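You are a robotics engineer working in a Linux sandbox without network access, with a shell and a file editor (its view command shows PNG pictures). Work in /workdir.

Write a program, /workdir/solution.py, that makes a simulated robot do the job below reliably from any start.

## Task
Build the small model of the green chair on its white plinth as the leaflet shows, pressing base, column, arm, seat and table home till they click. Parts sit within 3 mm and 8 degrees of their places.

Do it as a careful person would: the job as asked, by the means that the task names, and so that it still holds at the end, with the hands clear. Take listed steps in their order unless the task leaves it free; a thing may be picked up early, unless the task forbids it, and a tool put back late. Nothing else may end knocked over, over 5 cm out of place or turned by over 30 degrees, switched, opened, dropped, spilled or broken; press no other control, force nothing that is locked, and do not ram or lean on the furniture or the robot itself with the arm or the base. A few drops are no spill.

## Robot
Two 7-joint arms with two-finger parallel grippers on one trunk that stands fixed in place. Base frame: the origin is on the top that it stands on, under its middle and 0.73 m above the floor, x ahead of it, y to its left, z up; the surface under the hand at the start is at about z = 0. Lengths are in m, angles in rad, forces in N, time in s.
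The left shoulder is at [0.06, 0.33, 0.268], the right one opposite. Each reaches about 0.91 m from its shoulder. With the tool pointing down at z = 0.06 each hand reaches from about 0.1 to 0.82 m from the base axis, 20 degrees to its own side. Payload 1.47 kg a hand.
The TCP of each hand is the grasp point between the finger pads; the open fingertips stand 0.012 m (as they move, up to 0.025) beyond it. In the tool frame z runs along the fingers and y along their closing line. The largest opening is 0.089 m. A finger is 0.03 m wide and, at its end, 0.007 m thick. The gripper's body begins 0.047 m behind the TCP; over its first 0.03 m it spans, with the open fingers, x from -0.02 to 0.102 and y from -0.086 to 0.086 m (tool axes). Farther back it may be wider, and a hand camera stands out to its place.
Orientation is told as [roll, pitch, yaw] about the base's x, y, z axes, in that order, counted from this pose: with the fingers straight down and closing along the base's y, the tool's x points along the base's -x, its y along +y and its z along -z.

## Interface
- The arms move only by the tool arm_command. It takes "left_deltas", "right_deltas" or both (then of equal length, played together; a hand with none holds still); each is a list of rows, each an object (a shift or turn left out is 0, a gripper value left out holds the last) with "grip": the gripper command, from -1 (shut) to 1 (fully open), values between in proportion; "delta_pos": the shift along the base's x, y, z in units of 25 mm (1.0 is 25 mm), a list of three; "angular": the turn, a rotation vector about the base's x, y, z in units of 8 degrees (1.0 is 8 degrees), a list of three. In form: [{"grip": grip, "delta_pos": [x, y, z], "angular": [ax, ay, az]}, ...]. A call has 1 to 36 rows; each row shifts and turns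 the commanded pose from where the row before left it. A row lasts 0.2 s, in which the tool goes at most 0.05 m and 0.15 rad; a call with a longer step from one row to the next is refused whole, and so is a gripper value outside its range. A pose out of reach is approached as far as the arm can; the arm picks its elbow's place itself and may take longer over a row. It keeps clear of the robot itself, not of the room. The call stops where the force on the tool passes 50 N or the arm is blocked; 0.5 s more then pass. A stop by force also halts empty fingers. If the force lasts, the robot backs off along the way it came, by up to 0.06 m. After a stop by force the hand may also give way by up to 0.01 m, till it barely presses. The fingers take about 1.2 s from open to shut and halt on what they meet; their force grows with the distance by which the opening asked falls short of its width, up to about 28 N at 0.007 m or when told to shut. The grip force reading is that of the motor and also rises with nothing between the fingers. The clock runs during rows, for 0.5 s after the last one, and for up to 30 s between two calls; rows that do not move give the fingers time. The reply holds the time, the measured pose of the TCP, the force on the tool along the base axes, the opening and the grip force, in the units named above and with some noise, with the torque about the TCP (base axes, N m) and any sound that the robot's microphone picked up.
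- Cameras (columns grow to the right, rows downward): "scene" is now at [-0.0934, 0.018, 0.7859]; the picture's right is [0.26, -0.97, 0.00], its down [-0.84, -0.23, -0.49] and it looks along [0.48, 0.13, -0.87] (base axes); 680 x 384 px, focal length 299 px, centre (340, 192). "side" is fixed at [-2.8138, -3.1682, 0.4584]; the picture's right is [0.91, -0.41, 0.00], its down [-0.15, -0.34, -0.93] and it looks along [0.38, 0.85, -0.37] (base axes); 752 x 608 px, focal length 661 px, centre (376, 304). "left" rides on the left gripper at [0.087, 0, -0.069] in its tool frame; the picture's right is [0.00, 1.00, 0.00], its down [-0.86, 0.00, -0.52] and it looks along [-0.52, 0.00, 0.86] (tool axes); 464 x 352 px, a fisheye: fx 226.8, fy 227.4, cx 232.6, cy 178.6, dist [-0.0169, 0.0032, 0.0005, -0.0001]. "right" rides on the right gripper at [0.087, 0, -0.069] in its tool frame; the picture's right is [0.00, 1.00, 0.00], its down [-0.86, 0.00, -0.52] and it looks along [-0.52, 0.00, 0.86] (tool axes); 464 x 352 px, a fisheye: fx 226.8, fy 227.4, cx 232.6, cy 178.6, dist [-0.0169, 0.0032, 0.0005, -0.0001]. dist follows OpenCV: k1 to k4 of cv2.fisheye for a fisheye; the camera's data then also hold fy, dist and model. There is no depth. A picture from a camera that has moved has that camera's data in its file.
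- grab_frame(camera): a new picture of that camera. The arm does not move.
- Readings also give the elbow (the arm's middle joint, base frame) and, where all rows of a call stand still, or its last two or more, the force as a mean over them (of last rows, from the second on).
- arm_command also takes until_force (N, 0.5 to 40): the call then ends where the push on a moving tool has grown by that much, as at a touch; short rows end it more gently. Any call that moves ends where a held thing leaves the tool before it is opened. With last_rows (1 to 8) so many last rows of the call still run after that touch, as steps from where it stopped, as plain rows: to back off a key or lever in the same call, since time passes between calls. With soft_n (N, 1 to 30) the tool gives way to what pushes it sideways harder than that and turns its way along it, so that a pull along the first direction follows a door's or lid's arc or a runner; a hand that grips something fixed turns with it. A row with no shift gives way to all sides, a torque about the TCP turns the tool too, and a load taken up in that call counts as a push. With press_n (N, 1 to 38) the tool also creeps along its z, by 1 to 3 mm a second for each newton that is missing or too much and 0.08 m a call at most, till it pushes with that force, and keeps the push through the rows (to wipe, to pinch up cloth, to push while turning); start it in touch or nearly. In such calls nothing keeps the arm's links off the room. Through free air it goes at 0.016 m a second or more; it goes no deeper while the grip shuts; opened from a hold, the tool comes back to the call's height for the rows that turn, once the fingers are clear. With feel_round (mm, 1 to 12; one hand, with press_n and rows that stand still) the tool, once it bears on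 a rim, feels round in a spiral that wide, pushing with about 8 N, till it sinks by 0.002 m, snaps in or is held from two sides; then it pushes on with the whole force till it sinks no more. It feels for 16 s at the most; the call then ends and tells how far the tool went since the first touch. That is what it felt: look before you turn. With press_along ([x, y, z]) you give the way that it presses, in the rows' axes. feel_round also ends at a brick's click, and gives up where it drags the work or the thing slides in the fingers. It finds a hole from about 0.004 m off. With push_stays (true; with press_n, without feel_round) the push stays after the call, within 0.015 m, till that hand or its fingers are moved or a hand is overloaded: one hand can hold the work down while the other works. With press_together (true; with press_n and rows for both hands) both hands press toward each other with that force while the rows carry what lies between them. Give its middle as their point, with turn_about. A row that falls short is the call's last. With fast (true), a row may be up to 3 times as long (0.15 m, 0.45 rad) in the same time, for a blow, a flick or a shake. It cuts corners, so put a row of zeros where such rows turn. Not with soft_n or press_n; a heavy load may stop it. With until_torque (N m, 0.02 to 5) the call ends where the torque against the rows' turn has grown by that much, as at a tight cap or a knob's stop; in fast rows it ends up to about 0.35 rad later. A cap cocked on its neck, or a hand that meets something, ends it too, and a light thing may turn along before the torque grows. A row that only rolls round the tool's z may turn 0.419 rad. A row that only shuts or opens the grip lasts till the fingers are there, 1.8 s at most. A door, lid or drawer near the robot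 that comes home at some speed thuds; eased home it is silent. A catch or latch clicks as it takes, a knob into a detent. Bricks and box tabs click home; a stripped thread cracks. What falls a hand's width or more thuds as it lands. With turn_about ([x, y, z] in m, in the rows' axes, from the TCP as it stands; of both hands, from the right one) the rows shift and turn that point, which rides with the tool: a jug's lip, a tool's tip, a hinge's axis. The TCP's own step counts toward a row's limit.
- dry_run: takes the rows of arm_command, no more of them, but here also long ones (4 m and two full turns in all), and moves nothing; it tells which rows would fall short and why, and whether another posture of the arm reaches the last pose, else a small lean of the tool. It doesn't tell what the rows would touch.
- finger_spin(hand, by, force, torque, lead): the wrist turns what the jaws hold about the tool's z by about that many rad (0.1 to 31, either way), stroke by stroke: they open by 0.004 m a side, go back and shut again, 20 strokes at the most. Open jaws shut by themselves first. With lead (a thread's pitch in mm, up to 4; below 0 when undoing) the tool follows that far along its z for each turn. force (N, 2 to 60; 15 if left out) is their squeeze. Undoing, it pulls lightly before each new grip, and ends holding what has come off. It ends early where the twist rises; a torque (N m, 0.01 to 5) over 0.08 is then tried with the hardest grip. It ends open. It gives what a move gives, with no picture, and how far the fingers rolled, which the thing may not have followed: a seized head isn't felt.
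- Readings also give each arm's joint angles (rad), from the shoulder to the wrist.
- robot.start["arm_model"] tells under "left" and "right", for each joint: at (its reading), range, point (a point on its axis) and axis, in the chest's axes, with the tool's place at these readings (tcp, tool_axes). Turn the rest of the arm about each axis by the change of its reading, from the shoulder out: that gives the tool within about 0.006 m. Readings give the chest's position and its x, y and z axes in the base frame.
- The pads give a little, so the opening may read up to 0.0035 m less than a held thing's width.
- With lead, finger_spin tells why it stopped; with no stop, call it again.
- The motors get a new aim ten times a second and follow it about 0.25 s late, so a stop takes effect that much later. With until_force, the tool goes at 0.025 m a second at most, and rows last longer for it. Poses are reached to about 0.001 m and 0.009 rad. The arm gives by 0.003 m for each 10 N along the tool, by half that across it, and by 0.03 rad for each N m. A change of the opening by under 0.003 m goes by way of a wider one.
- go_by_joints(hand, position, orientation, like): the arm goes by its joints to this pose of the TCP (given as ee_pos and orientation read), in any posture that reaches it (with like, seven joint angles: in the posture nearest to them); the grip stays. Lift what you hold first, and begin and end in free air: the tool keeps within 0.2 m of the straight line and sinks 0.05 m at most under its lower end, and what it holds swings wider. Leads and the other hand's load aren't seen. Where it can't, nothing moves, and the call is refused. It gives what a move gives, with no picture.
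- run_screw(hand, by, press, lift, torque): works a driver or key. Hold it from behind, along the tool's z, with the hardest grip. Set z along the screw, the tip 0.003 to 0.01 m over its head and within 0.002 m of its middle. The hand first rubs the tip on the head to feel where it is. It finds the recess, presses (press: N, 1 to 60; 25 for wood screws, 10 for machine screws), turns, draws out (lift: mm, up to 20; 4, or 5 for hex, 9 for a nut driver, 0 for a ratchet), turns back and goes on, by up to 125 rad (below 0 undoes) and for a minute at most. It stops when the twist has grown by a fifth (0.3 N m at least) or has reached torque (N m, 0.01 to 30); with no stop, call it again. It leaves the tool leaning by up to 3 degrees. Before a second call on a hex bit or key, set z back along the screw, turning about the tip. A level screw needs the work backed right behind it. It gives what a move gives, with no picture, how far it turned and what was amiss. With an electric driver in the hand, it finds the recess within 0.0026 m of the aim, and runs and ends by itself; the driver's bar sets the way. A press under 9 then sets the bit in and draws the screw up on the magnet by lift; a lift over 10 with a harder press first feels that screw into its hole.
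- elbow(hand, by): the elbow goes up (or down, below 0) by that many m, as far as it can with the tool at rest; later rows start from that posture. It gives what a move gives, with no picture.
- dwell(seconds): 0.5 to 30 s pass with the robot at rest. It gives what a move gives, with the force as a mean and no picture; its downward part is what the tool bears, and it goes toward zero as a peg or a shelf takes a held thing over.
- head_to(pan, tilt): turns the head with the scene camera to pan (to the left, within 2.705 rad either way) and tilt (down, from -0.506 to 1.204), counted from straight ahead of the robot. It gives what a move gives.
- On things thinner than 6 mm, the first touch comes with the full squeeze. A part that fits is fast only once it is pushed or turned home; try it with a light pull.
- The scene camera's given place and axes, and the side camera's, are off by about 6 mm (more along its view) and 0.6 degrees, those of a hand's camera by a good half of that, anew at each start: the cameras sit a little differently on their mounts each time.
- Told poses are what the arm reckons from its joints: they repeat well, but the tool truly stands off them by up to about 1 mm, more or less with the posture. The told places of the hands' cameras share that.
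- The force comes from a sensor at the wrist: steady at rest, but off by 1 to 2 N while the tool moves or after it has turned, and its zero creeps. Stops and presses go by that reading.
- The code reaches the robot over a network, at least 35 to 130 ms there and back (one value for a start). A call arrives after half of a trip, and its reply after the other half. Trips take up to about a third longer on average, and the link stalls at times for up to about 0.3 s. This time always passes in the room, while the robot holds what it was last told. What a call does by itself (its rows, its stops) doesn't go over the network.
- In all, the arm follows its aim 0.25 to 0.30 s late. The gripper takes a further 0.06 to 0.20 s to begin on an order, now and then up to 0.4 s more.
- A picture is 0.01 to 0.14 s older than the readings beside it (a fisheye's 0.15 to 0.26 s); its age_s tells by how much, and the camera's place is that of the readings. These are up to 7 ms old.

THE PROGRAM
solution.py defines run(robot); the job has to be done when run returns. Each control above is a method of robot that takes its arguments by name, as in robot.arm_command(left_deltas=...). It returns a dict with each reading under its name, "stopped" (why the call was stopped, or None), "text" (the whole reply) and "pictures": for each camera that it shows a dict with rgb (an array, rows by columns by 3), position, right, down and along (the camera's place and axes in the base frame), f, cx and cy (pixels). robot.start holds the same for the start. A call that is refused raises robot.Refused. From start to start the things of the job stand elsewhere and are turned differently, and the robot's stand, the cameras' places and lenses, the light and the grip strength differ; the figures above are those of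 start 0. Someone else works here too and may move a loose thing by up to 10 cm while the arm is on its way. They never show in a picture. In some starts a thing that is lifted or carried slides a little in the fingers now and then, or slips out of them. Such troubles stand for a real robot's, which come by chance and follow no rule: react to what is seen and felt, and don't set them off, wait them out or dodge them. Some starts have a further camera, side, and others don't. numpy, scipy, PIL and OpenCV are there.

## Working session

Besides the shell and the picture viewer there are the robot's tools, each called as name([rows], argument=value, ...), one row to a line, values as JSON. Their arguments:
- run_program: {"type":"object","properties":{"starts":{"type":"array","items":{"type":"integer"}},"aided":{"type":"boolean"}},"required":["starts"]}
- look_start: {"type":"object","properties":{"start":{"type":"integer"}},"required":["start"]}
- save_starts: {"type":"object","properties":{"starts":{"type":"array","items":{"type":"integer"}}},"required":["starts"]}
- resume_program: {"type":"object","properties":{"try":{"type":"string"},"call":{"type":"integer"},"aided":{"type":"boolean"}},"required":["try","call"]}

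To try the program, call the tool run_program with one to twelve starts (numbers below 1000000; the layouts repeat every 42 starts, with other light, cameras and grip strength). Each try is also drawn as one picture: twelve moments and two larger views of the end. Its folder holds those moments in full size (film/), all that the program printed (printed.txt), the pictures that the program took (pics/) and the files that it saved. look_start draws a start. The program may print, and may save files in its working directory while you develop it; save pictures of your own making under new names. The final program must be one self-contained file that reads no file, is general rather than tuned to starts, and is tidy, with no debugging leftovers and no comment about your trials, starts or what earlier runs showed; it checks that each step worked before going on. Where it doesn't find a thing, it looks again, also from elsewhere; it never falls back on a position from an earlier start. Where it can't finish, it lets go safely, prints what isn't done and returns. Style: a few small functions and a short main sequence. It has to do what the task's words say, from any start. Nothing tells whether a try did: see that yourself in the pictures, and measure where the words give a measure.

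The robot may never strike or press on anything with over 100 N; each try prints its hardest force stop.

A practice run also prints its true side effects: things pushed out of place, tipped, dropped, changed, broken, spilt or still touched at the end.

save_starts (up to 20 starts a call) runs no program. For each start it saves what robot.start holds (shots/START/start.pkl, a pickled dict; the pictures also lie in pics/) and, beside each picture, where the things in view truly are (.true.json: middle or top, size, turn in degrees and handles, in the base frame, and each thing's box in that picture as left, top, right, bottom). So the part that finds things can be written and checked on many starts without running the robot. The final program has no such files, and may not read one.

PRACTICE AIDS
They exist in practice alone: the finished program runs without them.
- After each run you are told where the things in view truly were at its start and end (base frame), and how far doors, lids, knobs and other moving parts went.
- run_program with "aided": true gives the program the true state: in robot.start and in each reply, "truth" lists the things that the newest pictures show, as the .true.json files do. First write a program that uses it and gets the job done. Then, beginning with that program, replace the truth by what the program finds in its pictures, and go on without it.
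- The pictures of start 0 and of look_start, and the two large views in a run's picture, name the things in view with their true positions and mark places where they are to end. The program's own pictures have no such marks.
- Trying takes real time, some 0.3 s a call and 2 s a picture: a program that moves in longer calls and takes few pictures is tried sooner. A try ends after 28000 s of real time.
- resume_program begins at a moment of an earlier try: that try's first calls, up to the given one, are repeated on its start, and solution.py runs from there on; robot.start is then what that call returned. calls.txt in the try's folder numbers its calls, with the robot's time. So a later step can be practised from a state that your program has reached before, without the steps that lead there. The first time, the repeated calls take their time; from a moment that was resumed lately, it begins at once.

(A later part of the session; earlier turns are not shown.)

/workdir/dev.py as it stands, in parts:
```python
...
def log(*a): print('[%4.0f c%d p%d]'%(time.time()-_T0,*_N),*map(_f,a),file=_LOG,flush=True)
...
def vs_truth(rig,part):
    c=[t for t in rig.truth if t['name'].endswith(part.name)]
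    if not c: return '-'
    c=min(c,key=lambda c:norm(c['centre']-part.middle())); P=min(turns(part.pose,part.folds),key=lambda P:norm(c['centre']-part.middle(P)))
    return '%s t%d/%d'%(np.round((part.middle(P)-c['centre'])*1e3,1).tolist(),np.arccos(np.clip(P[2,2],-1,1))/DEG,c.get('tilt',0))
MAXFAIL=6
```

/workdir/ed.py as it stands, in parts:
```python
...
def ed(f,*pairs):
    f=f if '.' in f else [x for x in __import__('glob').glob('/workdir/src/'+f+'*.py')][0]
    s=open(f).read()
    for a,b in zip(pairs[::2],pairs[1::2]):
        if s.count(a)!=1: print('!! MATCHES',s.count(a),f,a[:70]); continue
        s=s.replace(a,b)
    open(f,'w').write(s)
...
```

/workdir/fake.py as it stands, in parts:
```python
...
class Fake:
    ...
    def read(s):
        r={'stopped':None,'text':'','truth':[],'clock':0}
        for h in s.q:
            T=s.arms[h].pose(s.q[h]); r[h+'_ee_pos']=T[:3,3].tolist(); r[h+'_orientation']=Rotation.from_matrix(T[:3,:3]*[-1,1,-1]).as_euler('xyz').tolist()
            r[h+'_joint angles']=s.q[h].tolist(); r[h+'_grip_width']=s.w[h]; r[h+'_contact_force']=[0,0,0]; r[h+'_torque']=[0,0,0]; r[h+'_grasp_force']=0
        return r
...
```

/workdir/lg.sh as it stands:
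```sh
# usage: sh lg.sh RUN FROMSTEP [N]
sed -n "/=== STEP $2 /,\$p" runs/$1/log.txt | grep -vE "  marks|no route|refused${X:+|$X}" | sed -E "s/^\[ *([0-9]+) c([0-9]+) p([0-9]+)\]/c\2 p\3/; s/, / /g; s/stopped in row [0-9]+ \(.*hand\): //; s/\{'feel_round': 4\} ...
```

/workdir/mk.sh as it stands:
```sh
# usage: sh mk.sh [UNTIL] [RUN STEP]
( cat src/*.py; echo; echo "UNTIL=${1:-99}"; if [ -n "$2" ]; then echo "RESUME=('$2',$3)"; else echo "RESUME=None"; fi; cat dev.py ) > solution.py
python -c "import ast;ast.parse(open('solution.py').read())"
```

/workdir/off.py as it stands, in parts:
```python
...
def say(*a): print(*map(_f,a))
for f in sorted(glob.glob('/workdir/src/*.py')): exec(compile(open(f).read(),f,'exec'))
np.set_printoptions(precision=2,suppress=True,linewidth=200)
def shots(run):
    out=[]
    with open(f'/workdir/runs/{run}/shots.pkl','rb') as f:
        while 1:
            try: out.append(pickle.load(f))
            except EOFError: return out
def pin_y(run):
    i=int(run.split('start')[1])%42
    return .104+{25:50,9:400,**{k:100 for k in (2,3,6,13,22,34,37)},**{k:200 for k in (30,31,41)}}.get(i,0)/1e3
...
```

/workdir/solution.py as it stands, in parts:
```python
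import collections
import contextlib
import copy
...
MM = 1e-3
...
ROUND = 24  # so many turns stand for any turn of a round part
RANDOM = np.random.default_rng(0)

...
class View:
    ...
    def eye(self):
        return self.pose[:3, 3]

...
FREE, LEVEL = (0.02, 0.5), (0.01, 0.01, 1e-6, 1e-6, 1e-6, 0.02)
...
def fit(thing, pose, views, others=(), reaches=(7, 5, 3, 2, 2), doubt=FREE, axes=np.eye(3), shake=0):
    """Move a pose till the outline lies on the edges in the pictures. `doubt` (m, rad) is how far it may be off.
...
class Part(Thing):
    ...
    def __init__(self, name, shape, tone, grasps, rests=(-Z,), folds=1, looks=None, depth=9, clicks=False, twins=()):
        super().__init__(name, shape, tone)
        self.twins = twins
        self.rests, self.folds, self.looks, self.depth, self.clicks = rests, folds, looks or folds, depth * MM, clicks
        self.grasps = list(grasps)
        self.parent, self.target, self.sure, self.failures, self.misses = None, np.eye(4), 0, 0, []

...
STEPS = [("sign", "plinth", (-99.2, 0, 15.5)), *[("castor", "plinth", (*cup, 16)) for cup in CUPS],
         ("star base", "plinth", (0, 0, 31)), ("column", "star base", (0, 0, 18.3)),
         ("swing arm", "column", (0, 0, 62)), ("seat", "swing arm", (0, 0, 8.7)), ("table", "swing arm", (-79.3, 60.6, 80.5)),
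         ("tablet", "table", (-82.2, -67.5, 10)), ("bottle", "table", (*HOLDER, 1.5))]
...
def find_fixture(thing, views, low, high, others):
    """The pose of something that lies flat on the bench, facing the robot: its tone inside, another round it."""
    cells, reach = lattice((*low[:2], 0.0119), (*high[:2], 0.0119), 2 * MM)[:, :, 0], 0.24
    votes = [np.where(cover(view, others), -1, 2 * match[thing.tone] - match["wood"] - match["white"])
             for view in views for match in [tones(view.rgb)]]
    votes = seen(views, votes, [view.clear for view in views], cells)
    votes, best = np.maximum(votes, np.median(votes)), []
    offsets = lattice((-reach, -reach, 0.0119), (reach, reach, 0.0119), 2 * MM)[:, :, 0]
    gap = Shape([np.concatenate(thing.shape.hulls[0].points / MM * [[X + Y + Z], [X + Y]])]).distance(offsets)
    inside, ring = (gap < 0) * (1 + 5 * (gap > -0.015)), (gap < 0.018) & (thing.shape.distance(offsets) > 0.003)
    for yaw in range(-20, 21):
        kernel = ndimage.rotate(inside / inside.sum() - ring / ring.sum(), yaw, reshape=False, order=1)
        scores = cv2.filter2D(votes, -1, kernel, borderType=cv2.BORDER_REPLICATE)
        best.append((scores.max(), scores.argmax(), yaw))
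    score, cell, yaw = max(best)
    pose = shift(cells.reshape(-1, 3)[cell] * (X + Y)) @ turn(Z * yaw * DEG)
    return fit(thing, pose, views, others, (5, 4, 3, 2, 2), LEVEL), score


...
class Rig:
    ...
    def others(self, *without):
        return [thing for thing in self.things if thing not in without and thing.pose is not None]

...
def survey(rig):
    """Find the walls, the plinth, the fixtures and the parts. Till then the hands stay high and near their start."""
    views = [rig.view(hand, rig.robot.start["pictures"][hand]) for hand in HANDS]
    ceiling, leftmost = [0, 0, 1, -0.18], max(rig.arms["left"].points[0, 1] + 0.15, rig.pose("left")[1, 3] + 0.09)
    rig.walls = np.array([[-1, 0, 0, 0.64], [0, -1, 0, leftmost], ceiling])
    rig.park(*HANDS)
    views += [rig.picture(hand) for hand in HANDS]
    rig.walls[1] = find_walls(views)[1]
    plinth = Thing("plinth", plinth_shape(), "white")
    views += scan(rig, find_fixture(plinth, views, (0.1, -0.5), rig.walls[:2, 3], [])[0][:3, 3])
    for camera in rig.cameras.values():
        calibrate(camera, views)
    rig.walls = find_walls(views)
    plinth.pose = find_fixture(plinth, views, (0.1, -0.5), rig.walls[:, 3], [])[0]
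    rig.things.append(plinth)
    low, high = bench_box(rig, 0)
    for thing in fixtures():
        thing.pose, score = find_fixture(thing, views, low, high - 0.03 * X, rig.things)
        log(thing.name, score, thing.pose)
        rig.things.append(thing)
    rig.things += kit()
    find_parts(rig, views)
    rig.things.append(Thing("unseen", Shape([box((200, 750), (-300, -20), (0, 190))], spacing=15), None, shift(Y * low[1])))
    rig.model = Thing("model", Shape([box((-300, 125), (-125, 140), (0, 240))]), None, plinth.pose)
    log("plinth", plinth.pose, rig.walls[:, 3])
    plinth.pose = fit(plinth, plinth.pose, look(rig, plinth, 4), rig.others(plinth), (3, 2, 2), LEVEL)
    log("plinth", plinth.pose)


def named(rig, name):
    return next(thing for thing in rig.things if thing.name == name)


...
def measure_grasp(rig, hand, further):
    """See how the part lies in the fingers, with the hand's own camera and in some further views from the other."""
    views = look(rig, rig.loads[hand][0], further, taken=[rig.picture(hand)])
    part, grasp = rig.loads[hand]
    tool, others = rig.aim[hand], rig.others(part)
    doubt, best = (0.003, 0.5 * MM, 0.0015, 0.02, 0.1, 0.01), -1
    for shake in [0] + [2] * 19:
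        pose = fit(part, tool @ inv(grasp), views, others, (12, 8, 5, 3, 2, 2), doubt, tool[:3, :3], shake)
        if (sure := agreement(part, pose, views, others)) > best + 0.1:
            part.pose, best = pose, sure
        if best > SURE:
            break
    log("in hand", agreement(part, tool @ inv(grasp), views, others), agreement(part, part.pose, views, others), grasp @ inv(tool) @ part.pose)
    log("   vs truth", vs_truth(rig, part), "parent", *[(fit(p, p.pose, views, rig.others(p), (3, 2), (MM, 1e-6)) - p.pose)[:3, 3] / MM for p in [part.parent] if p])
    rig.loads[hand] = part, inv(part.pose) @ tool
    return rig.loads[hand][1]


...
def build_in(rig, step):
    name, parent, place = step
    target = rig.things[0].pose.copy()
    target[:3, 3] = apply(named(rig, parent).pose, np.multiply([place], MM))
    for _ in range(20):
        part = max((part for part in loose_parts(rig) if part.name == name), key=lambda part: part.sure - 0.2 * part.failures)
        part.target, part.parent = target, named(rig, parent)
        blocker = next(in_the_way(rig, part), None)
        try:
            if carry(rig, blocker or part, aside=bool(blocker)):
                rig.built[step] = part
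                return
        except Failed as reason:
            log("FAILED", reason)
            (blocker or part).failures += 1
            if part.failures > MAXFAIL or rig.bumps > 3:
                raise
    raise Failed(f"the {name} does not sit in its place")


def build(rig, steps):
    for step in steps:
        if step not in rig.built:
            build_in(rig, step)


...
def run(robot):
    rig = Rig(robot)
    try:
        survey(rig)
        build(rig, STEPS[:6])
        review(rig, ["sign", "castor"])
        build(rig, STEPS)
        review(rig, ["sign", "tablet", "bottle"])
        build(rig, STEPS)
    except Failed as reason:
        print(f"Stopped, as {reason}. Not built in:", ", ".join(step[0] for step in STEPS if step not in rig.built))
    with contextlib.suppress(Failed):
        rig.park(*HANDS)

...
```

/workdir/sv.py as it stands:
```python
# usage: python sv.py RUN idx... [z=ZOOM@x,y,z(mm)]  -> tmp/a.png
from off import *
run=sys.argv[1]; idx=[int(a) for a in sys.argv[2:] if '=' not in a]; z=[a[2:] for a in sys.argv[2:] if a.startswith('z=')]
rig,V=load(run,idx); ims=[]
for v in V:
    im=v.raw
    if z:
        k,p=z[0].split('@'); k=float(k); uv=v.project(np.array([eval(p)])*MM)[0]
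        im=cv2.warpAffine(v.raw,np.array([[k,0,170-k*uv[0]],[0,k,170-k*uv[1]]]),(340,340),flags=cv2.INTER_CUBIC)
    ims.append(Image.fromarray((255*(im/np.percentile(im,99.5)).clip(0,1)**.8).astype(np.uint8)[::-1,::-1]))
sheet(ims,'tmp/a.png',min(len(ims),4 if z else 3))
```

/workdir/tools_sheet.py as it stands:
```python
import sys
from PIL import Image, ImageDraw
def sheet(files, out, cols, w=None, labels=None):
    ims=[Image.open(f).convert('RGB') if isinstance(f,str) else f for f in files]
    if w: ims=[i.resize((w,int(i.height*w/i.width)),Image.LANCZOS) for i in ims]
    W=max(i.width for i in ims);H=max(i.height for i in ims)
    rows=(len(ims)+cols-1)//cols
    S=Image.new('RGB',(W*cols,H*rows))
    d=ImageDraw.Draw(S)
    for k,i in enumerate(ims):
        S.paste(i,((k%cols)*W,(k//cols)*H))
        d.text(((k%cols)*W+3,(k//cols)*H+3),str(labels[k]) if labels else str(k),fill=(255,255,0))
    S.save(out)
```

```bash
cd /workdir && cat > tmp/tb.py <<'E'
import sys; sys.path.insert(0,'/workdir')
from off import *
for p in sorted(glob.glob('runs/04[3-9]_*')):
    run=os.path.basename(p)
    if not os.path.exists(p+'/state12.pkl') or not os.path.exists(p+'/shots.pkl'): continue
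    last={}
    for s in shots(run)[-14:]:
        for t in s['truth'] or []: last[t['name']]=t
    try:
        a,b,c,d=last['model tablet'],last['model table'],last['model bottle'],last['model sign']
        print(run,np.round((np.array(a['centre'])-b['centre'])*1e3),np.round((np.array(c['centre'])-b['centre'])*1e3),b['yaw'],np.round((np.array(d['centre'])-(0,pin_y(run),0))*1e3))
    except KeyError: pass
E
OMP_NUM_THREADS=1 python tmp/tb.py | head -50; df -h /workdir | tail -1
```

```text
046_start11 [-29. -13.  19.] [-50.  49.  17.] -90.0 [310.   0.  31.]
046_start17 [-29. -12.  19.] [-51.  48.  17.] -90.0 [310.   0.  31.]
046_start18 [-29. -15.  19.] [-51.  49.  17.] -90.0 [310.   0.  31.]
046_start20 [-28. -13.  19.] [-50.  49.  17.] -90.0 [310.   0.  31.]
046_start22 [-29. -13.  19.] [-51.  49.  17.] -90.0 [310.   1.  31.]
047_start1 [-29. -14.  19.] [-51.  49.  17.] -90.0 [310.   0.  31.]
047_start12 [-29. -13.  19.] [-50.  49.  17.] -90.0 [310.   0.  31.]
047_start14 [-29. -14.  19.] [-51.  48.  17.] -90.0 [310.   0.  31.]
047_start2 [-28. -13.  19.] [-50.  48.  17.] -90.0 [310.  -0.  31.]
047_start26 [-29. -13.  19.] [-50.  49.  17.] -90.0 [310.   0.  31.]
047_start4 [-29. -14.  19.] [-50.  48.  17.] -90.0 [309.   0.  31.]
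047_start40 [-29. -15.  19.] [-51.  49.  17.] -90.0 [310.   0.  31.]
048_start13 [-28. -14.  19.] [-50.  49.  17.] -90.0 [310.  -0.  31.]
048_start3 [-29. -15.  19.] [-50.  49.  17.] -90.0 [310.  -0.  31.]
048_start5 [-29. -13.  19.] [-51.  48.  17.] -90.0 [310.   0.  31.]
048_start6 [-29. -15.  19.] [-50.  49.  17.] -90.0 [310.  -0.  31.]
048_start9 [-29. -14.  20.] [ 336. -178. -188.] -90.0 [310.   0.  31.]
049_start15 [-28. -13.  19.] [-50.  49.  17.] -90.0 [310.   1.  31.]
049_start21 [-29. -15.  19.] [-50.  48.  17.] -90.0 [310.   0.  31.]
049_start24 [-29. -12.  19.] [-51.  48.  17.] -90.0 [310.   0.  31.]
049_start27 [-28. -16.  19.] [-51.  49.  17.] -90.0 [310.   0.  31.]
049_start30 [-28. -14.  19.] [-51.  49.  17.] -90.0 [310.   0.  31.]
049_start31 [-28. -13.  19.] [-50.  49.  17.] -90.0 [310.   0.  31.]
/dev/vda        252G  8.9G   73G  11% /
```

```bash
cd /workdir && grep -l Traceback runs/04*/log.txt; grep -c "met something" runs/04[4-9]*/log.txt | grep -v ":0"; grep -h "heard" runs/04[4-9]*/log.txt | sed 's/.*heard//' | sort | uniq -c | sort -rn | head; grep -h "FAILED" runs/04[6-9]*/log.txt | sed 's/.*FAILED//' | sort | uniq -c | sort -rn | head -40; grep -h "has clicked" runs/04[6-9]*/printed.txt | sort | uniq -c; cat ed.py sm.sh
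```

```text
runs/041_start9/log.txt
runs/046_start19/log.txt:1
    124  snap
      2  thud
      1  pop
     10  the castor is nowhere to be seen
      7  the swing arm is nowhere to be seen
      7  the castor slipped out of the fingers
      7  the bottle is nowhere to be seen
      6  no hand can grasp the castor
      5  the tablet is nowhere to be seen
      5  the fingers did not close on the swing arm as they should
      5  the fingers did not close on the column as they should
      5  the fingers did not close on the castor as they should
      5  something is in the way to the castor
      4  the swing arm slipped out of the fingers
      4  the swing arm does not go into its place
      3  the column slipped out of the fingers
      3  the bottle slipped out of the fingers
      3  no hand can grasp the table
      2  the table slipped out of the fingers
      2  the column is nowhere to be seen
      2  the castor has moved
      2  the castor does not stay in its place
      2  something is in the way to the swing arm
      1  the tablet slipped out of the fingers
      1  the table is nowhere to be seen
      1  the sign is nowhere to be seen
      1  the seat slipped out of the fingers
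      1  the fingers did not close on the table as they should
      1  the castor does not go into its place
      1  the bottle has moved
      1  something is in the way to the table
      1  something is in the way to the column
      1  no hand can grasp the tablet
      1  an arm met something on its way
import sys
def ed(f,*pairs):
    f=f if '.' in f else [x for x in __import__('glob').glob('/workdir/src/'+f+'*.py')][0]
    s=open(f).read()
    for a,b in zip(pairs[::2],pairs[1::2]):
        if s.count(a)!=1: print('!! MATCHES',s.count(a),f,a[:70]); continue
        s=s.replace(a,b)
    open(f,'w').write(s)
def cut(f,a,b,new):
    f=f if '.' in f else __import__('glob').glob('/workdir/src/'+f+'*.py')[0]
    s=open(f).read(); i=s.index(a); j=s.index(b,i) if b else len(s); open(f,'w').write(s[:i]+new+s[j:])
# usage: sh sm.sh BATCH  -> troubles of each run
for r in runs/$1_*; do echo "-- $r $(cat $r/printed.txt | cut -c1-150)"; grep -E "FAILED|dragged|STOPPED|END|Traceback" $r/log.txt | grep -v "held thing left" | sed -E "s/^\[ *([0-9]+) c([0-9]+) p([0-9]+)\]/p\3/; s/FAILED (the )?//; s/ as they should//; s/ out of the fingers//; s/(dragged).*/\1/" | cut -c1-70 | tr '\n' ';'; echo; done
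```

```bash
cd /workdir && python - <<'E'
from ed import *
ed('a','''import collections
''','''"""Builds the model chair on its plinth, in the leaflet's order.

The hands' cameras survey the bench, and each part is found by fitting its outline to their pictures. It is then
grasped, measured in the fingers, lowered into its place, pressed till it clicks, and looked at. A part that lies
badly is first set down elsewhere, and one that gets lost is searched for anew.
"""
import collections
''','''RANDOM = np''','''PATIENCE = 10  # so many mishaps with one part are put up with
RANDOM = np''')
ed('f','''    score, cell, yaw = max(best)''','''    _, cell, yaw = max(best)''','''(5, 4, 3, 2, 2), LEVEL), score''','''(5, 4, 3, 2, 2), LEVEL)''')
ed('i','''rig.walls[:2, 3], [])[0][:3, 3])''','''rig.walls[:2, 3], [])[:3, 3])''','''rig.walls[:, 3], [])[0]''','''rig.walls[:, 3], [])''',
 '''thing.pose, score = find''','''thing.pose = find''','''log(thing.name, score, thing.pose)''','''log(thing.name, thing.pose)''')
ed('e','''self.parent, self.target, self.sure, self.failures, self.misses = None, np.eye(4), 0, 0, []''','''self.target, self.sure, self.failures, self.misses = np.eye(4), 0, 0, []''')
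ed('j','''    log("   vs truth", vs_truth(rig, part), "parent", *[(fit(p, p.pose, views, rig.others(p), (3, 2), (MM, 1e-6)) - p.pose)[:3, 3] / MM for p in [part.parent] if p])
''','''    log("   vs truth", vs_truth(rig, part))
''','''        part.target, part.parent = target, named(rig, parent)
''','''        part.target = target
''','''        except Failed as reason:
            log("FAILED", reason)
            (blocker or part).failures += 1
            if part.failures > MAXFAIL or rig.bumps > 3:
                raise
''','''        except (Failed, ValueError, rig.robot.Refused) as reason:
            log("FAILED", reason, "" if isinstance(reason, Failed) else __import__("traceback").format_exc())
            (blocker or part).failures += 1
            if part.failures > PATIENCE or rig.bumps > 3:
                raise
            print(f"Trying again, as {reason}.")
''','''        build(rig, STEPS)
    except Failed as reason:
''','''        build(rig, STEPS)
        print("The model is built.")
    except Exception as reason:
        log("STOPPED", "" if isinstance(reason, Failed) else __import__("traceback").format_exc())
''')
ed('/workdir/dev.py','MAXFAIL=6\n','')
E
cat > final.py <<'E'
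# usage: python final.py -> writes the tidy solution.py (and a copy in final/)
import glob,re,ast,os
s=''.join(open(f).read() for f in sorted(glob.glob('/workdir/src/*.py')))
s=''.join(l for l in s.splitlines(True) if not re.match(r'\s*log\(',l))
s=re.sub(r'\n{4,}','\n\n\n',s).rstrip()+'\n'
ast.parse(s); assert not re.search(r'(?<![.\w])log\(|vs_truth|__import__|truth',s)
os.makedirs('/workdir/final',exist_ok=True)
for p in ('/workdir/solution.py','/workdir/final/solution.py'): open(p,'w').write(s)
print(len(s.splitlines()),'lines, longest',max(map(len,s.splitlines())))
E
python final.py; python -m pyflakes solution.py 2>&1 | head; grep -n "find_fixture" *.py | grep -v solution | head
```

```text
1807 lines, longest 136
python3.13: No module named pyflakes
tfind.py:25:    for t in fixtures(): t.pose,_=find_fixture(t,V,low,high-.03*X,rig.things); rig.things.append(t)
```

```bash
cd /workdir && sed -i 's/t.pose,_=find_fixture/t.pose=find_fixture/' tfind.py && sh mk.sh
```

```text
(no output)
```

run_program(starts=[28,29,32,33,35,36,37], aided=true)

```text
start 28: the program ran to its end; ended at 1541 s after 845 calls; force stops 0; side effects: none; picture: runs/050_start28/film.png
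truly, at the start (base frame, m): model castor middle [0.284, 0.111, 0.011], turned 167.0 degrees; model castor middle [0.201, 0.097, 0.011], turned 27.0 degrees; model castor middle [0.161, 0.086, 0.011], turned 159.0 degrees; model castor middle [0.137, 0.005, 0.011], turned 28.0 degrees; model castor middle [0.279, 0.019, 0.011], turned -120.0 degrees; model tablet middle [0.276, -0.086, 0.03], turned -90.0 degrees; model bottle middle [0.184, -0.03, 0.023], turned 6.0 degrees; model sign middle [0.228, -0.086, 0.027], turned -90.0 degrees; model star base middle [0.435, -0.113, 0.022], turned -87.0 degrees; model column middle [0.324, 0.419, 0.051], turned -90.0 degrees; model swing arm middle [0.188, 0.229, 0.015], turned -40.0 degrees; model seat middle [0.384, 0.236, 0.067], turned -90.0 degrees; model table middle [0.272, -0.215, 0.027], turned -90.0 degrees; model table rest middle [0.274, -0.168, 0.014], turned -90.0 degrees; model parts board middle [0.361, 0.349, 0.014], turned -90.0 degrees; board marker middle [0.342, -0.339, 0.071], turned -90.0 degrees
truly, at the end (base frame, m): model castor middle [0.344, 0.151, 0.027], turned 53.0 degrees; model tablet middle [0.249, 0.1, 0.219], turned -90.0 degrees; model bottle middle [0.226, 0.161, 0.217], turned -175.0 degrees; model sign middle [0.31, 0.104, 0.031], turned -90.0 degrees; model star base middle [0.403, 0.1, 0.054], turned 126.0 degrees; model swing arm middle [0.37, 0.133, 0.155], turned -90.0 degrees; model seat middle [0.414, 0.104, 0.18], turned -90.0 degrees; model table middle [0.277, 0.112, 0.2], turned -90.0 degrees; lamp post middle [0.434, -0.401, 0.097], turned -90.0 degrees
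truly, parts that move: display table bottle holder slides from 0 (shut) to 86 (open) mm: 0 at the start, 0 to 0 on the way, 0 at the end
The model is built.

start 29: the program ran to its end; ended at 1540 s after 849 calls; force stops 0; side effects: none; picture: runs/050_start29/film.png
truly, at the start (base frame, m): model castor middle [0.136, -0.094, 0.011], turned -97.0 degrees; model castor middle [0.277, 0.477, 0.011], turned -87.0 degrees; model castor middle [0.173, -0.032, 0.011], turned -38.0 degrees; model castor middle [0.203, 0.03, 0.011], turned -25.0 degrees; model castor middle [0.143, 0.179, 0.011], turned 150.0 degrees; model tablet middle [0.276, -0.086, 0.03], turned -90.0 degrees; model bottle middle [0.145, 0.006, 0.023], turned -30.0 degrees; model sign middle [0.228, -0.086, 0.027], turned -90.0 degrees; model star base middle [0.438, -0.15, 0.022], turned -89.0 degrees; model column middle [0.324, 0.419, 0.051], turned -90.0 degrees; model swing arm middle [0.198, 0.228, 0.014], turned -164.0 degrees; model seat middle [0.429, 0.339, 0.077], turned -90.0 degrees; model table middle [0.272, -0.216, 0.027], turned -90.0 degrees; model parts board middle [0.362, 0.349, 0.014], turned -90.0 degrees; leaflet middle [0.635, 0.104, 0.133], turned -90.0 degrees; model table rest middle [0.274, -0.169, 0.014], turned -90.0 degrees
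truly, at the end (base frame, m): model castor middle [0.489, 0.105, 0.027], turned -97.0 degrees; model castor middle [0.434, 0.18, 0.027], turned -71.0 degrees; model castor middle [0.344, 0.058, 0.027], turned -151.0 degrees; model castor middle [0.344, 0.151, 0.027], turned -169.0 degrees; model tablet middle [0.276, -0.086, 0.03], turned -90.0 degrees; model bottle middle [0.145, 0.006, 0.023], turned -30.0 degrees; model sign middle [0.31, 0.105, 0.031], turned -91.0 degrees; model star base middle [0.438, -0.15, 0.022], turned -89.0 degrees; model column middle [0.263, 0.373, 0.019], turned 5.0 degrees; model swing arm middle [0.198, 0.228, 0.014], turned -164.0 degrees; model seat middle [0.429, 0.339, 0.077], turned -90.0 degrees; model table middle [0.272, -0.216, 0.027], turned -90.0 degrees; lamp post middle [0.434, -0.401, 0.097], turned -90.0 degrees
truly, parts that move: display table bottle holder slides from 0 (shut) to 86 (open) mm: 0 at the start, 0 to 0 on the way, 0 at the end
Trying again, as the fingers did not close on the castor as they should.
Trying again, as no hand can grasp the castor.
Trying again, as no hand can grasp the castor.
Trying again, as the castor is nowhere to be seen.
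Trying again, as no hand can grasp the castor.
Trying again, as no hand can grasp the castor.
Trying again, as no hand can grasp the castor.
Trying again, as the castor is nowhere to be seen.
Trying again, as the castor slipped out of the fingers.
Trying again, as the castor slipped out of the fingers.
Stopped, as the castor is nowhere to be seen. Not built in: castor, star base, column, swing arm, seat, table, tablet, bottle

start 32: the program ran to its end; ended at 3285 s after 1607 calls; force stops 0; side effects: none; picture: runs/050_start32/film.png
truly, at the start (base frame, m): model castor middle [0.27, 0.152, 0.008], turned -93.0 degrees; model castor middle [0.174, 0.1, 0.011], turned 118.0 degrees; model castor middle [0.137, 0.056, 0.011], turned 28.0 degrees; model castor middle [0.284, 0.008, 0.011], turned -118.0 degrees; model castor middle [0.184, -0.004, 0.008], turned 31.0 degrees; model tablet middle [0.276, -0.086, 0.03], turned -90.0 degrees; model bottle middle [0.174, -0.205, 0.023], turned -55.0 degrees; model sign middle [0.228, -0.086, 0.027], turned -90.0 degrees; model star base middle [0.439, -0.153, 0.022], turned -91.0 degrees; model column middle [0.287, 0.423, 0.051], turned -82.0 degrees; model swing arm middle [0.232, 0.279, 0.055], turned 90.0 degrees; model seat middle [0.408, 0.246, 0.07], turned -173.0 degrees; model table middle [0.272, -0.215, 0.027], turned -90.0 degrees; board marker middle [0.342, -0.339, 0.071], turned -90.0 degrees; model table rest middle [0.274, -0.168, 0.014], turned -90.0 degrees; lamp post middle [0.434, -0.401, 0.097], turned -90.0 degrees
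truly, at the end (base frame, m): model castor middle [0.344, 0.057, 0.027], turned -178.0 degrees; model castor middle [0.345, 0.151, 0.027], turned 93.0 degrees; model tablet middle [0.229, 0.106, 0.189], turned -90.0 degrees; model bottle middle [0.218, 0.169, 0.021], turned -98.0 degrees; model sign middle [0.31, 0.104, 0.031], turned -90.0 degrees; model star base middle [0.403, 0.109, 0.054], turned 54.0 degrees; model column middle [0.409, 0.104, 0.089], turned 90.0 degrees; model swing arm middle [0.363, 0.137, 0.145], turned -90.0 degrees; model seat middle [0.418, 0.108, 0.183], turned -89.0 degrees; model table middle [0.263, 0.119, 0.173], turned -90.0 degrees; lamp post middle [0.434, -0.401, 0.097], turned -90.0 degrees
truly, parts that move: display table bottle holder slides from 0 (shut) to 86 (open) mm: 0 at the start, 0 to 0 on the way, 0 at the end
Trying again, as the fingers did not close on the castor as they should.
Trying again, as the castor does not go into its place.
Trying again, as the castor does not go into its place.
Trying again, as the castor is nowhere to be seen.
Trying again, as the bottle does not stay in its place.
Trying again, as the bottle has moved.
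Trying again, as the bottle does not stay in its place.
Trying again, as the bottle is nowhere to be seen.
Trying again, as no hand can grasp the bottle.
Trying again, as no hand can grasp the bottle.
Trying again, as no hand can grasp the bottle.
Trying again, as the bottle is nowhere to be seen.
Trying again, as no hand can grasp the bottle.
Trying again, as no hand can grasp the bottle.
Stopped, as no hand can grasp the bottle. Not built in: bottle

start 33: the program ran to its end; ended at 3339 s after 1777 calls; force stops 0; side effects: none; picture: runs/050_start33/film.png
truly, at the start (base frame, m): model castor middle [0.395, 0.224, 0.011], turned -152.0 degrees; model castor middle [0.166, -0.002, 0.011], turned -6.0 degrees; model castor middle [0.369, -0.017, 0.011], turned -41.0 degrees; model castor middle [0.283, 0.1, 0.011], turned 26.0 degrees; model castor middle [0.286, 0.202, 0.008], turned -90.0 degrees; model tablet middle [0.257, -0.074, 0.03], turned -88.0 degrees; model bottle middle [0.204, 0.023, 0.023], turned -178.0 degrees; model sign middle [0.209, -0.075, 0.027], turned -88.0 degrees; model star base middle [0.442, -0.131, 0.022], turned -90.0 degrees; model column middle [0.292, 0.436, 0.051], turned -85.0 degrees; model swing arm middle [0.127, 0.172, 0.043], turned -133.0 degrees; model seat middle [0.392, 0.322, 0.073], turned 179.0 degrees; model table middle [0.21, -0.237, 0.022], turned -92.0 degrees; model parts board middle [0.335, 0.369, 0.014], turned -85.0 degrees; leaflet middle [0.635, 0.104, 0.133], turned -90.0 degrees; model table rest middle [0.257, -0.156, 0.014], turned -88.0 degrees
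truly, at the end (base frame, m): model tablet middle [0.247, 0.098, 0.219], turned -90.0 degrees; model bottle middle [0.226, 0.159, 0.217], turned -12.0 degrees; model sign middle [0.31, 0.105, 0.031], turned -90.0 degrees; model star base middle [0.411, 0.111, 0.054], turned -18.0 degrees; model swing arm middle [0.369, 0.133, 0.155], turned -89.0 degrees; model seat middle [0.414, 0.104, 0.18], turned -90.0 degrees; model table middle [0.276, 0.111, 0.2], turned -90.0 degrees; lamp post middle [0.434, -0.401, 0.097], turned -90.0 degrees
truly, parts that move: display table bottle holder slides from 0 (shut) to 86 (open) mm: 0 at the start, 0 to 0 on the way, 0 at the end
Trying again, as the swing arm is nowhere to be seen.
Trying again, as the fingers did not close on the castor as they should.
Trying again, as the castor slipped out of the fingers.
Trying again, as the castor is nowhere to be seen.
Trying again, as the column has moved.
Trying again, as the castor has moved.
Trying again, as the fingers did not close on the castor as they should.
Trying again, as something is in the way to the castor.
Trying again, as the castor has moved.
Trying again, as the castor is nowhere to be seen.
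Trying again, as the castor has moved.
Trying again, as the castor is nowhere to be seen.
Trying again, as the fingers did not close on the castor as they should.
Trying again, as the swing arm slipped out of the fingers.
The model is built.

start 35: the program ran to its end; ended at 1829 s after 972 calls; force stops 0; side effects: none; picture: runs/050_start35/film.png
truly, at the start (base frame, m): model castor middle [0.178, 0.213, 0.011], turned 42.0 degrees; model castor middle [0.285, 0.11, 0.011], turned 67.0 degrees; model castor middle [0.161, -0.077, 0.011], turned -142.0 degrees; model castor middle [0.221, 0.176, 0.023], turned -156.0 degrees; model castor middle [0.181, 0.259, 0.011], turned -110.0 degrees; model tablet middle [0.259, -0.08, 0.03], turned -90.0 degrees; model bottle middle [0.167, 0.145, 0.023], turned 168.0 degrees; model sign middle [0.211, -0.079, 0.027], turned -90.0 degrees; model star base middle [0.435, -0.167, 0.022], turned -91.0 degrees; model column middle [0.332, 0.437, 0.051], turned -93.0 degrees; model swing arm middle [0.328, 0.358, 0.055], turned 106.0 degrees; model seat middle [0.465, 0.419, 0.071], turned -5.0 degrees; model table middle [0.254, -0.209, 0.027], turned -90.0 degrees; model parts board middle [0.366, 0.365, 0.014], turned -93.0 degrees; leaflet middle [0.635, 0.104, 0.133], turned -90.0 degrees; castor strip middle [0.239, 0.104, 0.007], turned -90.0 degrees
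truly, at the end (base frame, m): model castor middle [0.344, 0.151, 0.027], turned 97.0 degrees; model castor middle [0.433, 0.18, 0.027], turned -101.0 degrees; model tablet middle [0.257, -0.08, 0.03], turned -90.0 degrees; model bottle middle [0.167, 0.145, 0.023], turned 168.0 degrees; model sign middle [0.31, 0.104, 0.031], turned -90.0 degrees; model star base middle [0.403, 0.109, 0.054], turned 54.0 degrees; model column middle [0.409, 0.104, 0.089], turned 90.0 degrees; model swing arm middle [0.37, 0.134, 0.155], turned -90.0 degrees; model seat middle [0.434, 0.397, 0.074], turned -12.0 degrees; model table middle [0.253, -0.209, 0.027], turned -90.0 degrees; lamp post middle [0.434, -0.401, 0.097], turned -90.0 degrees
truly, parts that move: display table bottle holder slides from 0 (shut) to 86 (open) mm: 0 at the start, 0 to 0 on the way, 0 at the end
Trying again, as the castor has moved.
Trying again, as the seat does not come free.
Trying again, as no hand can grasp the seat.
Trying again, as no hand can grasp the seat.
Trying again, as the seat is nowhere to be seen.
Trying again, as no hand can grasp the seat.
Trying again, as no hand can grasp the seat.
Trying again, as no hand can grasp the seat.
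Trying again, as the seat is nowhere to be seen.
Trying again, as no hand can grasp the seat.
Trying again, as no hand can grasp the seat.
Stopped, as no hand can grasp the seat. Not built in: seat, table, tablet, bottle

start 36: the program ran to its end; ended at 1627 s after 886 calls; force stops 0; side effects: none; picture: runs/050_start36/film.png
truly, at the start (base frame, m): model castor middle [0.18, 0.246, 0.011], turned 89.0 degrees; model castor middle [0.224, 0.23, 0.011], turned -165.0 degrees; model castor middle [0.267, 0.181, 0.011], turned -96.0 degrees; model castor middle [0.274, 0.033, 0.008], turned 90.0 degrees; model castor middle [0.158, 0.112, 0.011], turned 86.0 degrees; model tablet middle [0.276, -0.086, 0.03], turned -90.0 degrees; model bottle middle [0.295, -0.02, 0.009], turned 61.0 degrees; model sign middle [0.228, -0.086, 0.027], turned -90.0 degrees; model star base middle [0.578, -0.232, 0.022], turned -167.0 degrees; model column middle [0.332, 0.445, 0.051], turned -92.0 degrees; model swing arm middle [0.188, 0.427, 0.015], turned -72.0 degrees; model seat middle [0.414, 0.304, 0.071], turned -101.0 degrees; model table middle [0.208, -0.218, 0.019], turned -95.0 degrees; leaflet middle [0.635, 0.104, 0.133], turned -90.0 degrees; model parts board middle [0.366, 0.374, 0.014], turned -92.0 degrees; castor strip middle [0.237, 0.11, 0.007], turned -89.0 degrees
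truly, at the end (base frame, m): model tablet middle [0.247, 0.098, 0.219], turned -90.0 degrees; model bottle middle [0.226, 0.16, 0.217], turned -31.0 degrees; model sign middle [0.31, 0.105, 0.031], turned -90.0 degrees; model star base middle [0.411, 0.097, 0.054], turned -162.0 degrees; model swing arm middle [0.37, 0.133, 0.155], turned -90.0 degrees; model seat middle [0.414, 0.104, 0.18], turned -90.0 degrees; model table middle [0.276, 0.111, 0.2], turned -90.0 degrees; lamp post middle [0.434, -0.401, 0.097], turned -90.0 degrees
truly, parts that move: display table bottle holder slides from 0 (shut) to 86 (open) mm: 0 at the start, 0 to 0 on the way, 0 at the end
The model is built.

start 37: the program ran to its end; ended at 1688 s after 924 calls; force stops 0; side effects: none; picture: runs/050_start37/film.png
truly, at the start (base frame, m): model castor middle [0.139, 0.116, 0.011], turned 57.0 degrees; model castor middle [0.158, 0.196, 0.011], turned 164.0 degrees; model castor middle [0.136, 0.005, 0.011], turned -149.0 degrees; model castor middle [0.17, 0.355, 0.011], turned -150.0 degrees; model castor middle [0.209, 0.237, 0.023], turned -65.0 degrees; model tablet middle [0.286, 0.027, 0.03], turned -90.0 degrees; model bottle middle [0.291, 0.085, 0.023], turned -122.0 degrees; model sign middle [0.238, 0.027, 0.027], turned -90.0 degrees; model star base middle [0.442, -0.031, 0.022], turned -90.0 degrees; model column middle [0.324, 0.519, 0.051], turned -90.0 degrees; model swing arm middle [0.411, 0.52, 0.055], turned -108.0 degrees; model seat middle [0.438, 0.328, 0.066], turned -110.0 degrees; model table middle [0.18, -0.114, 0.01], turned -43.0 degrees; leaflet middle [0.635, 0.204, 0.133], turned -90.0 degrees; model parts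 board middle [0.362, 0.449, 0.014], turned -90.0 degrees; model table rest middle [0.284, -0.055, 0.014], turned -90.0 degrees
truly, at the end (base frame, m): model castor middle [0.434, 0.281, 0.027], turned -33.0 degrees; model castor middle [0.344, 0.251, 0.027], turned 152.0 degrees; model tablet middle [0.248, 0.198, 0.219], turned -90.0 degrees; model bottle middle [0.226, 0.26, 0.217], turned 70.0 degrees; model sign middle [0.31, 0.204, 0.031], turned -90.0 degrees; model star base middle [0.411, 0.211, 0.054], turned -18.0 degrees; model swing arm middle [0.37, 0.233, 0.155], turned -90.0 degrees; model seat middle [0.414, 0.204, 0.18], turned -90.0 degrees; model table middle [0.277, 0.212, 0.2], turned -90.0 degrees; lamp post middle [0.434, -0.301, 0.097], turned -90.0 degrees
truly, parts that move: display table bottle holder slides from 0 (shut) to 86 (open) mm: 0 at the start, 0 to 0 on the way, 0 at the end
Trying again, as the castor does not go into its place.
The model is built.
```

```bash
cd /workdir; sed -i 's/\$(cat \$r\/printed.txt | cut -c1-150)/$(tail -1 $r\/printed.txt | cut -c1-150)/' sm.sh; sh sm.sh 050 | head -40
```

```text
-- runs/050_start28 The model is built.
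p163 END cpu 166.4;
-- runs/050_start29 Stopped, as the castor is nowhere to be seen. Not built in: castor, star base, column, swing arm, seat, table, tablet, bottle
p85 fingers did not close on the castor ;p99 no hand can grasp the castor ;p102 no hand can grasp the castor ;p122 castor is nowhere to be seen ;p125 no hand can grasp the castor ;p128 no hand can grasp the castor ;p131 no hand can grasp the castor ;p151 castor is nowhere to be seen ;p155 castor slipped ;p170 castor slipped ;p203 castor is nowhere to be seen ;p203 STOPPED ;p203 END cpu 333;
-- runs/050_start32 Stopped, as no hand can grasp the bottle. Not built in: bottle
p53 fingers did not close on the castor ;p103 castor does not go into its place ;p117 castor does not go into its place ;p137 castor is nowhere to be seen ;p229 bottle does not stay in its place ;p233 bottle has moved ;p251 bottle does not stay in its place ;p271 bottle is nowhere to be seen ;p274 no hand can grasp the bottle ;p277 no hand can grasp the bottle ;p279 no hand can grasp the bottle ;p299 bottle is nowhere to be seen ;p302 no hand can grasp the bottle ;p304 no hand can grasp the bottle ;p307 no hand can grasp the bottle ;p307 STOPPED ;p307 END cpu 730.8;
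-- runs/050_start33 The model is built.
p59 swing arm is nowhere to be seen ;p73 fingers did not close on the castor ;p91 castor slipped ;p113 castor is nowhere to be seen ;p120 column has moved ;p141 castor has moved ;p162 fingers did not close on the castor ;p167 something is in the way to the castor ;p172 castor has moved ;p201 castor is nowhere to be seen ;p206 castor has moved ;p226 castor is nowhere to be seen ;p231 fingers did not close on the castor ;p311 swing arm slipped ;p372 END cpu 671.2;
-- runs/050_start35 Stopped, as no hand can grasp the seat. Not built in: seat, table, tablet, bottle
p72 castor has moved ;p115 dragged;p121 dragged;p127 dragged;p141 dragged;p148 seat does not come free ;p151 no hand can grasp the seat ;p154 no hand can grasp the seat ;p174 seat is nowhere to be seen ;p177 no hand can grasp the seat ;p180 no hand can grasp the seat ;p183 no hand can grasp the seat ;p203 seat is nowhere to be seen ;p206 no hand can grasp the seat ;p209 no hand can grasp the seat ;p212 no hand can grasp the seat ;p212 STOPPED ;p212 END cpu 374.7;
-- runs/050_start36 The model is built.
p171 END cpu 229.5;
-- runs/050_start37 The model is built.
p70 castor does not go into its place ;p170 END cpu 204.9;
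```

```bash
cd /workdir && X="width|pregrasp|stem" W=200 sh lg.sh 050_start32 7 62
```

```text
c853 p167 === STEP 7 column cpu 309.4
c866 p170 column 0.55 0.73 <[286.7 421.7 12.0] [-0.0 -0.0 8.0]>
c866 p170 move column True 0.29 right take 0.16 20° leave 0.12 20° 0 <[6.3 0.0 90.4] [177.3 -0.0 -31.3]> <[409.0 103.2 48.8] [-0.0 0.0 89.9]>
c893 p174 in hand 0.81 0.84 <[-0.3 0.3 0.0] [0.4 1.8 -0.1]>
c893 p174    vs truth [0.1 1.3 0.3] t2/0
c895 p174 lowered [0.16 0.28 1.53] [-0.6 1.2 0.7]
c896 p174 straight [0.16 0.28 1.63] [0.22 0.07 -0.11] [-0.6 1.0 0.4]
c897 p174 heard snap
c897 p174 pressed 3 [-0.03 0.88 0.43] [0.05 -0.03 -0.07] [-0.4 1.9 2.1] None
c909 p176 check 0.57 [-0.0 -0.2 0.2] t0/0
c909 p176 sits? column [-0.08 0.56 0.83] 0.15
c909 p176 === STEP 8 swing arm cpu 320
c924 p179 swing arm 0.50 0.94 <[191.5 308.0 11.7] [-3.6 -0.0 -179.7]>
c924 p179 move swing arm True 2.48 right take 1.66 12° leave 0.21 10° 0 <[-20.9 15.7 28.2] [53.9 161.7 -4.7]> <[409.0 103.9 111.7] [-0.0 -0.0 -0.1]>
c950 p183 in hand 0.71 0.66 <[2.0 2.1 1.7] [2.3 -2.6 0.4]>
c950 p183    vs truth [-1.0 -0.4 1.3] t3/1
c952 p183 lowered [-0.47 0.89 17.61] [0.0 0.9 0.3]
c953 p183 heard snap
c953 p183 felt 1 [1.02 2.89 0.61] [-0.51 -0.03 1.09] [0.1 0.1 0.7] sank
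c963 p185 check 0.90 [0.2 -0.1 0.4] t0/0
c963 p185 sits? swing arm [-0.08 -0.14 -0.73] 0.26
c963 p185 === STEP 9 seat cpu 325.8
c975 p188 seat 0.61 0.80 <[525.0 -276.1 1.5] [-4.4 16.3 31.6]>
c975 p188 move seat False 7.57 right take 0.28 6° leave 1.48 34° 0 <[80.4 0.0 127.5] [-117.7 -117.7 18.3]> <[451.0 -231.5 2.1] [-13.8 11.7 98.7]>
c988 p190 in hand 0.76 0.78 <[0.2 -0.0 0.3] [-0.3 -0.2 -0.1]>
c988 p190    vs truth [-0.3 0.5 1.5] t15/16
c990 p190 lowered [-0.25 -0.20 -0.19] [-0.2 0.4 1.1]
c1003 p193 seat 0.73 0.86 <[450.7 -235.3 1.8] [-14.3 12.2 99.6]>
c1003 p193 move seat True 0.59 right take 0.41 37° leave 0.17 23° 0 <[76.7 -2.2 115.8] [-113.3 -108.7 2.7]> <[409.0 103.8 119.6] [-0.0 -0.0 -0.1]>
c1025 p197 in hand 0.62 0.77 <[0.0 0.7 1.8] [-0.2 -0.1 -0.3]>
c1025 p197    vs truth [-0.2 0.2 0.4] t0/0
c1027 p197 lowered [0.15 0.72 5.77] [0.7 0.1 0.5]
c1028 p197 heard snap
c1028 p197 felt 1 [0.05 0.52 0.27] [-0.04 -0.11 0.07] [0.3 1.1 0.7] sank
c1038 p199 check 0.86 [-0.0 0.3 -0.8] t0/0
c1038 p199 sits? seat [-0.61 -0.05 -0.38] 0.64
c1038 p199 === STEP 10 table cpu 344.7
c1052 p202 table 0.73 0.75 <[325.4 -161.6 20.9] [-0.2 -0.4 -0.2]>
c1052 p202 move table True 1.50 left take 0.64 45° leave 0.74 45° 0 <[-99.9 -4.9 29.9] [-0.0 -135.0 -0.0]> <[329.9 164.8 191.3] [-0.0 -0.0 -0.1]>
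c1074 p206 in hand 0.43 0.92 <[1.7 -2.8 -2.2] [0.2 0.5 -2.1]>
c1074 p206    vs truth [0.6 0.5 -0.6] t0/1
c1076 p206 heard snap
c1076 p206 lowered [0.44 0.04 -0.06] [0.3 0.5 0.8]
c1087 p208 check 0.96 [-0.7 0.2 -1.3] t0/0
c1087 p208 sits? table [-0.23 0.02 0.49] 0.43
c1087 p208 === STEP 11 tablet cpu 348.4
c1100 p211 tablet 0.69 0.78 <[275.3 -85.8 13.5] [-0.2 0.5 -0.1]>
c1100 p211 move tablet True 0.10 left take 0.08 15° leave 0.01 15° -0.00 <[0.0 -4.3 43.9] [-119.3 119.3 15.7]> <[247.6 97.2 201.6] [-0.0 -0.0 -0.1]>
c1121 p215 in hand 0.22 0.38 <[-0.4 -1.9 -0.4] [-0.8 0.1 -0.1]>
c1121 p215    vs truth [-0.6 -0.4 -0.1] t0/0
c1123 p215 lowered [-0.52 -0.62 -0.85] [0.4 0.0 1.1]
c1133 p217 check 0.72 [-0.2 -0.1 -0.3] t1/0
c1133 p217 sits? tablet [-0.24 -0.39 0.53] 1.55
c1133 p217 === STEP 12 bottle cpu 352.8
c1147 p220 bottle 0.53 0.65 <[173.7 -204.3 1.1] [1.9 1.4 5.8]>
c1147 p220 move bottle True 1.40 left take 0.47 10° leave 0.93 10° 0 <[3.2 0.0 40.2] [179.3 -0.0 -15.7]> <[225.8 159.7 192.8] [-0.0 -0.0 -30.1]>
c1167 p223 in hand 0.55 0.67 <[-0.3 -0.8 0.5] [-1.1 -1.0 0.1]>
c1167 p223    vs truth [-1.4 -0.1 0.5] t1/2
c1169 p223 lowered [0.19 0.67 12.14] [0.1 0.1 -0.1]
c1170 p223 heard pop pop
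c1170 p223 felt 2 [-7.30 -2.72 -35.15] [0.41 0.49 2.16] [0.1 -0.1 1.4] None
c1171 p223 heard thud
```

```bash
cd /workdir && sed -n '/^116[5-9] \|^117[0-3] /p' runs/050_start32/moves.txt | cut -c1-260; sed -n '1169,1171p' runs/050_start32/calls.txt | cut -c1-300; for r in runs/04[6789]_* runs/050_*; do echo $r $(sed -n '/=== STEP 11/,$p' $r/log.txt | grep -E "STEP|lowered|felt|pop" | sed -E 's/^\[[^]]*\] //; s/=== STEP [0-9]* ([a-z]*).*/\1/; s/([0-9]\.[0-9])[0-9]+/\1/g; s/stopped in row.*//; s/(lowered [^]]*\]).*/\1/; s/(felt [^]]*\]).*/\1/; s/, / /g' | tr '\n' ';'); done | cut -c6-200; python sv.py 050_start32 221 222 223 z=3@226,160,215
```

```text
1165 go_by_joints right <[372.0, 139.4, 362.9] [-141.1, -36.8, 57.9]> [-1.1, 1.0, 0.5] w88.8 {} 
1166 dwell right <[372.6, 138.7, 363.8] [-141.0, -36.7, 57.7]> [-1.2, 0.8, 1.1] w88.8 {} 
1168 arm_command left <[229.9, 158.7, 251.1] [-169.7, 45.4, 15.6]> [0.1, 0.1, -0.5] w18.0 {'until_force': 5} 
1169 arm_command left <[229.6, 158.3, 244.6] [-169.7, 45.4, 15.6]> [0.1, 0.1, -0.1] w18.0 {'until_force': 3} stopped in row 10 (left hand): the force on the tool changed by as much as was asked; the commanded pose now lies on the row's line, as far along as th
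1170 arm_command left <[222.1, 154.9, 197.3] [-170.0, 42.3, 16.9]> [0.1, -0.1, 1.4] w18.0 {'press_n': 2, 'feel_round': 4} 
1171 arm_command left <[222.1, 155.1, 196.6] [-170.0, 42.3, 16.9]> [-0.1, 0.3, 0.4] w28.8 {} 
1172 arm_command left <[230.3, 149.9, 245.7] [-170.2, 42.3, 16.9]> [0.4, -0.2, -0.1] w28.8 {'until_force': 10} 
1173 go_by_joints left <[187.4, 115.5, 408.4] [-159.6, 14.2, 6.5]> [0.0, -0.1, -0.1] w28.8 {} 
1169 2281.8 s arm_command
1170 2306.4 s arm_command
1171 2309.2 s arm_command
046_start11 tablet;lowered [-0.2 -0.2 -0.7];bottle;lowered [0.1 0.0 0.8];
046_start16 tablet;
046_start17 tablet;lowered [0.3 0.1 4.7];bottle;lowered [-0.8 -0.5 1.1];
046_start18 tablet;lowered [0.5 0.1 4.3];bottle;lowered [-0.9 0.6 0.6];
046_start19
046_start20 tablet;lowered [0.2 0.1 0.3];bottle;lowered [-0.0 0.7 12.4];
046_start22 tablet;lowered [0.3 0.3 -1.0];bottle;lowered [-0.3 0.7 0.2];
047_start1 tablet;lowered [0.2 0.3 -0.3];bottle;lowered [-0.8 0.6 0.2];
047_start12 tablet;lowered [1.0 -0.5 4.3];bottle;lowered [-0.3 0.4 0.4];
047_start14 tablet;lowered [0.6 -0.7 -1.4];bottle;lowered [-0.1 0.7 0.5];
047_start2 tablet;lowered [-0.2 -0.0 1.0];bottle;lowered [-0.7 -0.2 2.7];
047_start26 tablet;lowered [0.2 -0.3 5.7];bottle;lowered [-0.8 0.2 1.6];
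047_start4 tablet;lowered [-0.4 -0.2 -1.1];bottle;lowered [-0.5 0.1 -1.0];
047_start40 tablet;lowered [0.0 0.0 4.4];bottle;lowered [-0.4 0.7 0.6];
048_start10
048_start13 tablet;lowered [-0.2 -0.6 7.0];felt 2 [0.6 0.2 1.5];bottle;lowered [-1.0 1.1 0.3];
048_start3 tablet;lowered [-0.8 -0.5 5.4];felt 2 [-0.2 -0.7 0.2];bottle;lowered [-0.2 0.2 0.4];
048_start34
048_start5 tablet;lowered [0.2 -0.1 -1.3];bottle;lowered [-0.4 -0.4 0.0];
048_start6 tablet;lowered [-0.2 0.2 -0.5];bottle;lowered [0.0 0.0 10.3];felt 2 [0.6 0.7 0.7];
048_start9 tablet;lowered [0.4 0.4 4.9];felt 2 [-0.3 -0.4 -0.7];bottle;
049_start15 tablet;lowered [-0.0 0.1 -1.1];bottle;lowered [0.0 -0.4 2.3];
049_start21 tablet;lowered [-0.0 0.1 0.1];bottle;lowered [0.0 0.0 5.0];felt 2 [-3.3 1.1 4.6];
049_start23
049_start24 tablet;lowered [0.2 0.8 -0.5];bottle;lowered [-0.0 0.2 1.0];
049_start27 tablet;lowered [0.7 -0.2 4.3];felt 2 [-0.6 -1.6 -1.3];bottle;lowered [-0.5 0.8 12.9];felt 2 [-1.5 0.6 1.5];
049_start30 tablet;lowered [-0.9 0.3 5.2];felt 2 [0.4 0.1 0.4];bottle;lowered [-0.3 0.4 0.8];
049_start31 tablet;lowered [-0.4 -0.1 -1.6];bottle;lowered [0.2 0.3 0.0];lowered [-0.3 -0.1 -1.0];
050_start28 tablet;lowered [-0.6 -0.7 3.7];felt 2 [1.4 1.8 4.4];lowered [-0.5 -0.3 4.0];felt 2 [1.2 2.6 -0.3];bottle;lowered [-0.1 0.6 0.3];
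050_start29
050_start32 tablet;lowered [-0.5 -0.6 -0.8];bottle;lowered [0.1 0.6 12.1];heard pop pop;felt 2 [-7.3 -2.7 -35.1];lowered [0.1 0.1 -0.7];lowered [0.2 0.5 -1.6];
050_start33 tablet;lowered [-0.2 0.1 -0.1];bottle;lowered [-0.0 0.6 0.3];
050_start35
050_start36 tablet;lowered [0.7 -0.5 4.0];felt 2 [-0.9 -0.6 -1.0];bottle;lowered [0.0 -0.4 -0.6];
050_start37 tablet;lowered [-0.7 -0.4 5.3];felt 2 [0.3 -0.8 -0.0];bottle;lowered [-0.2 -0.1 -0.2];
```

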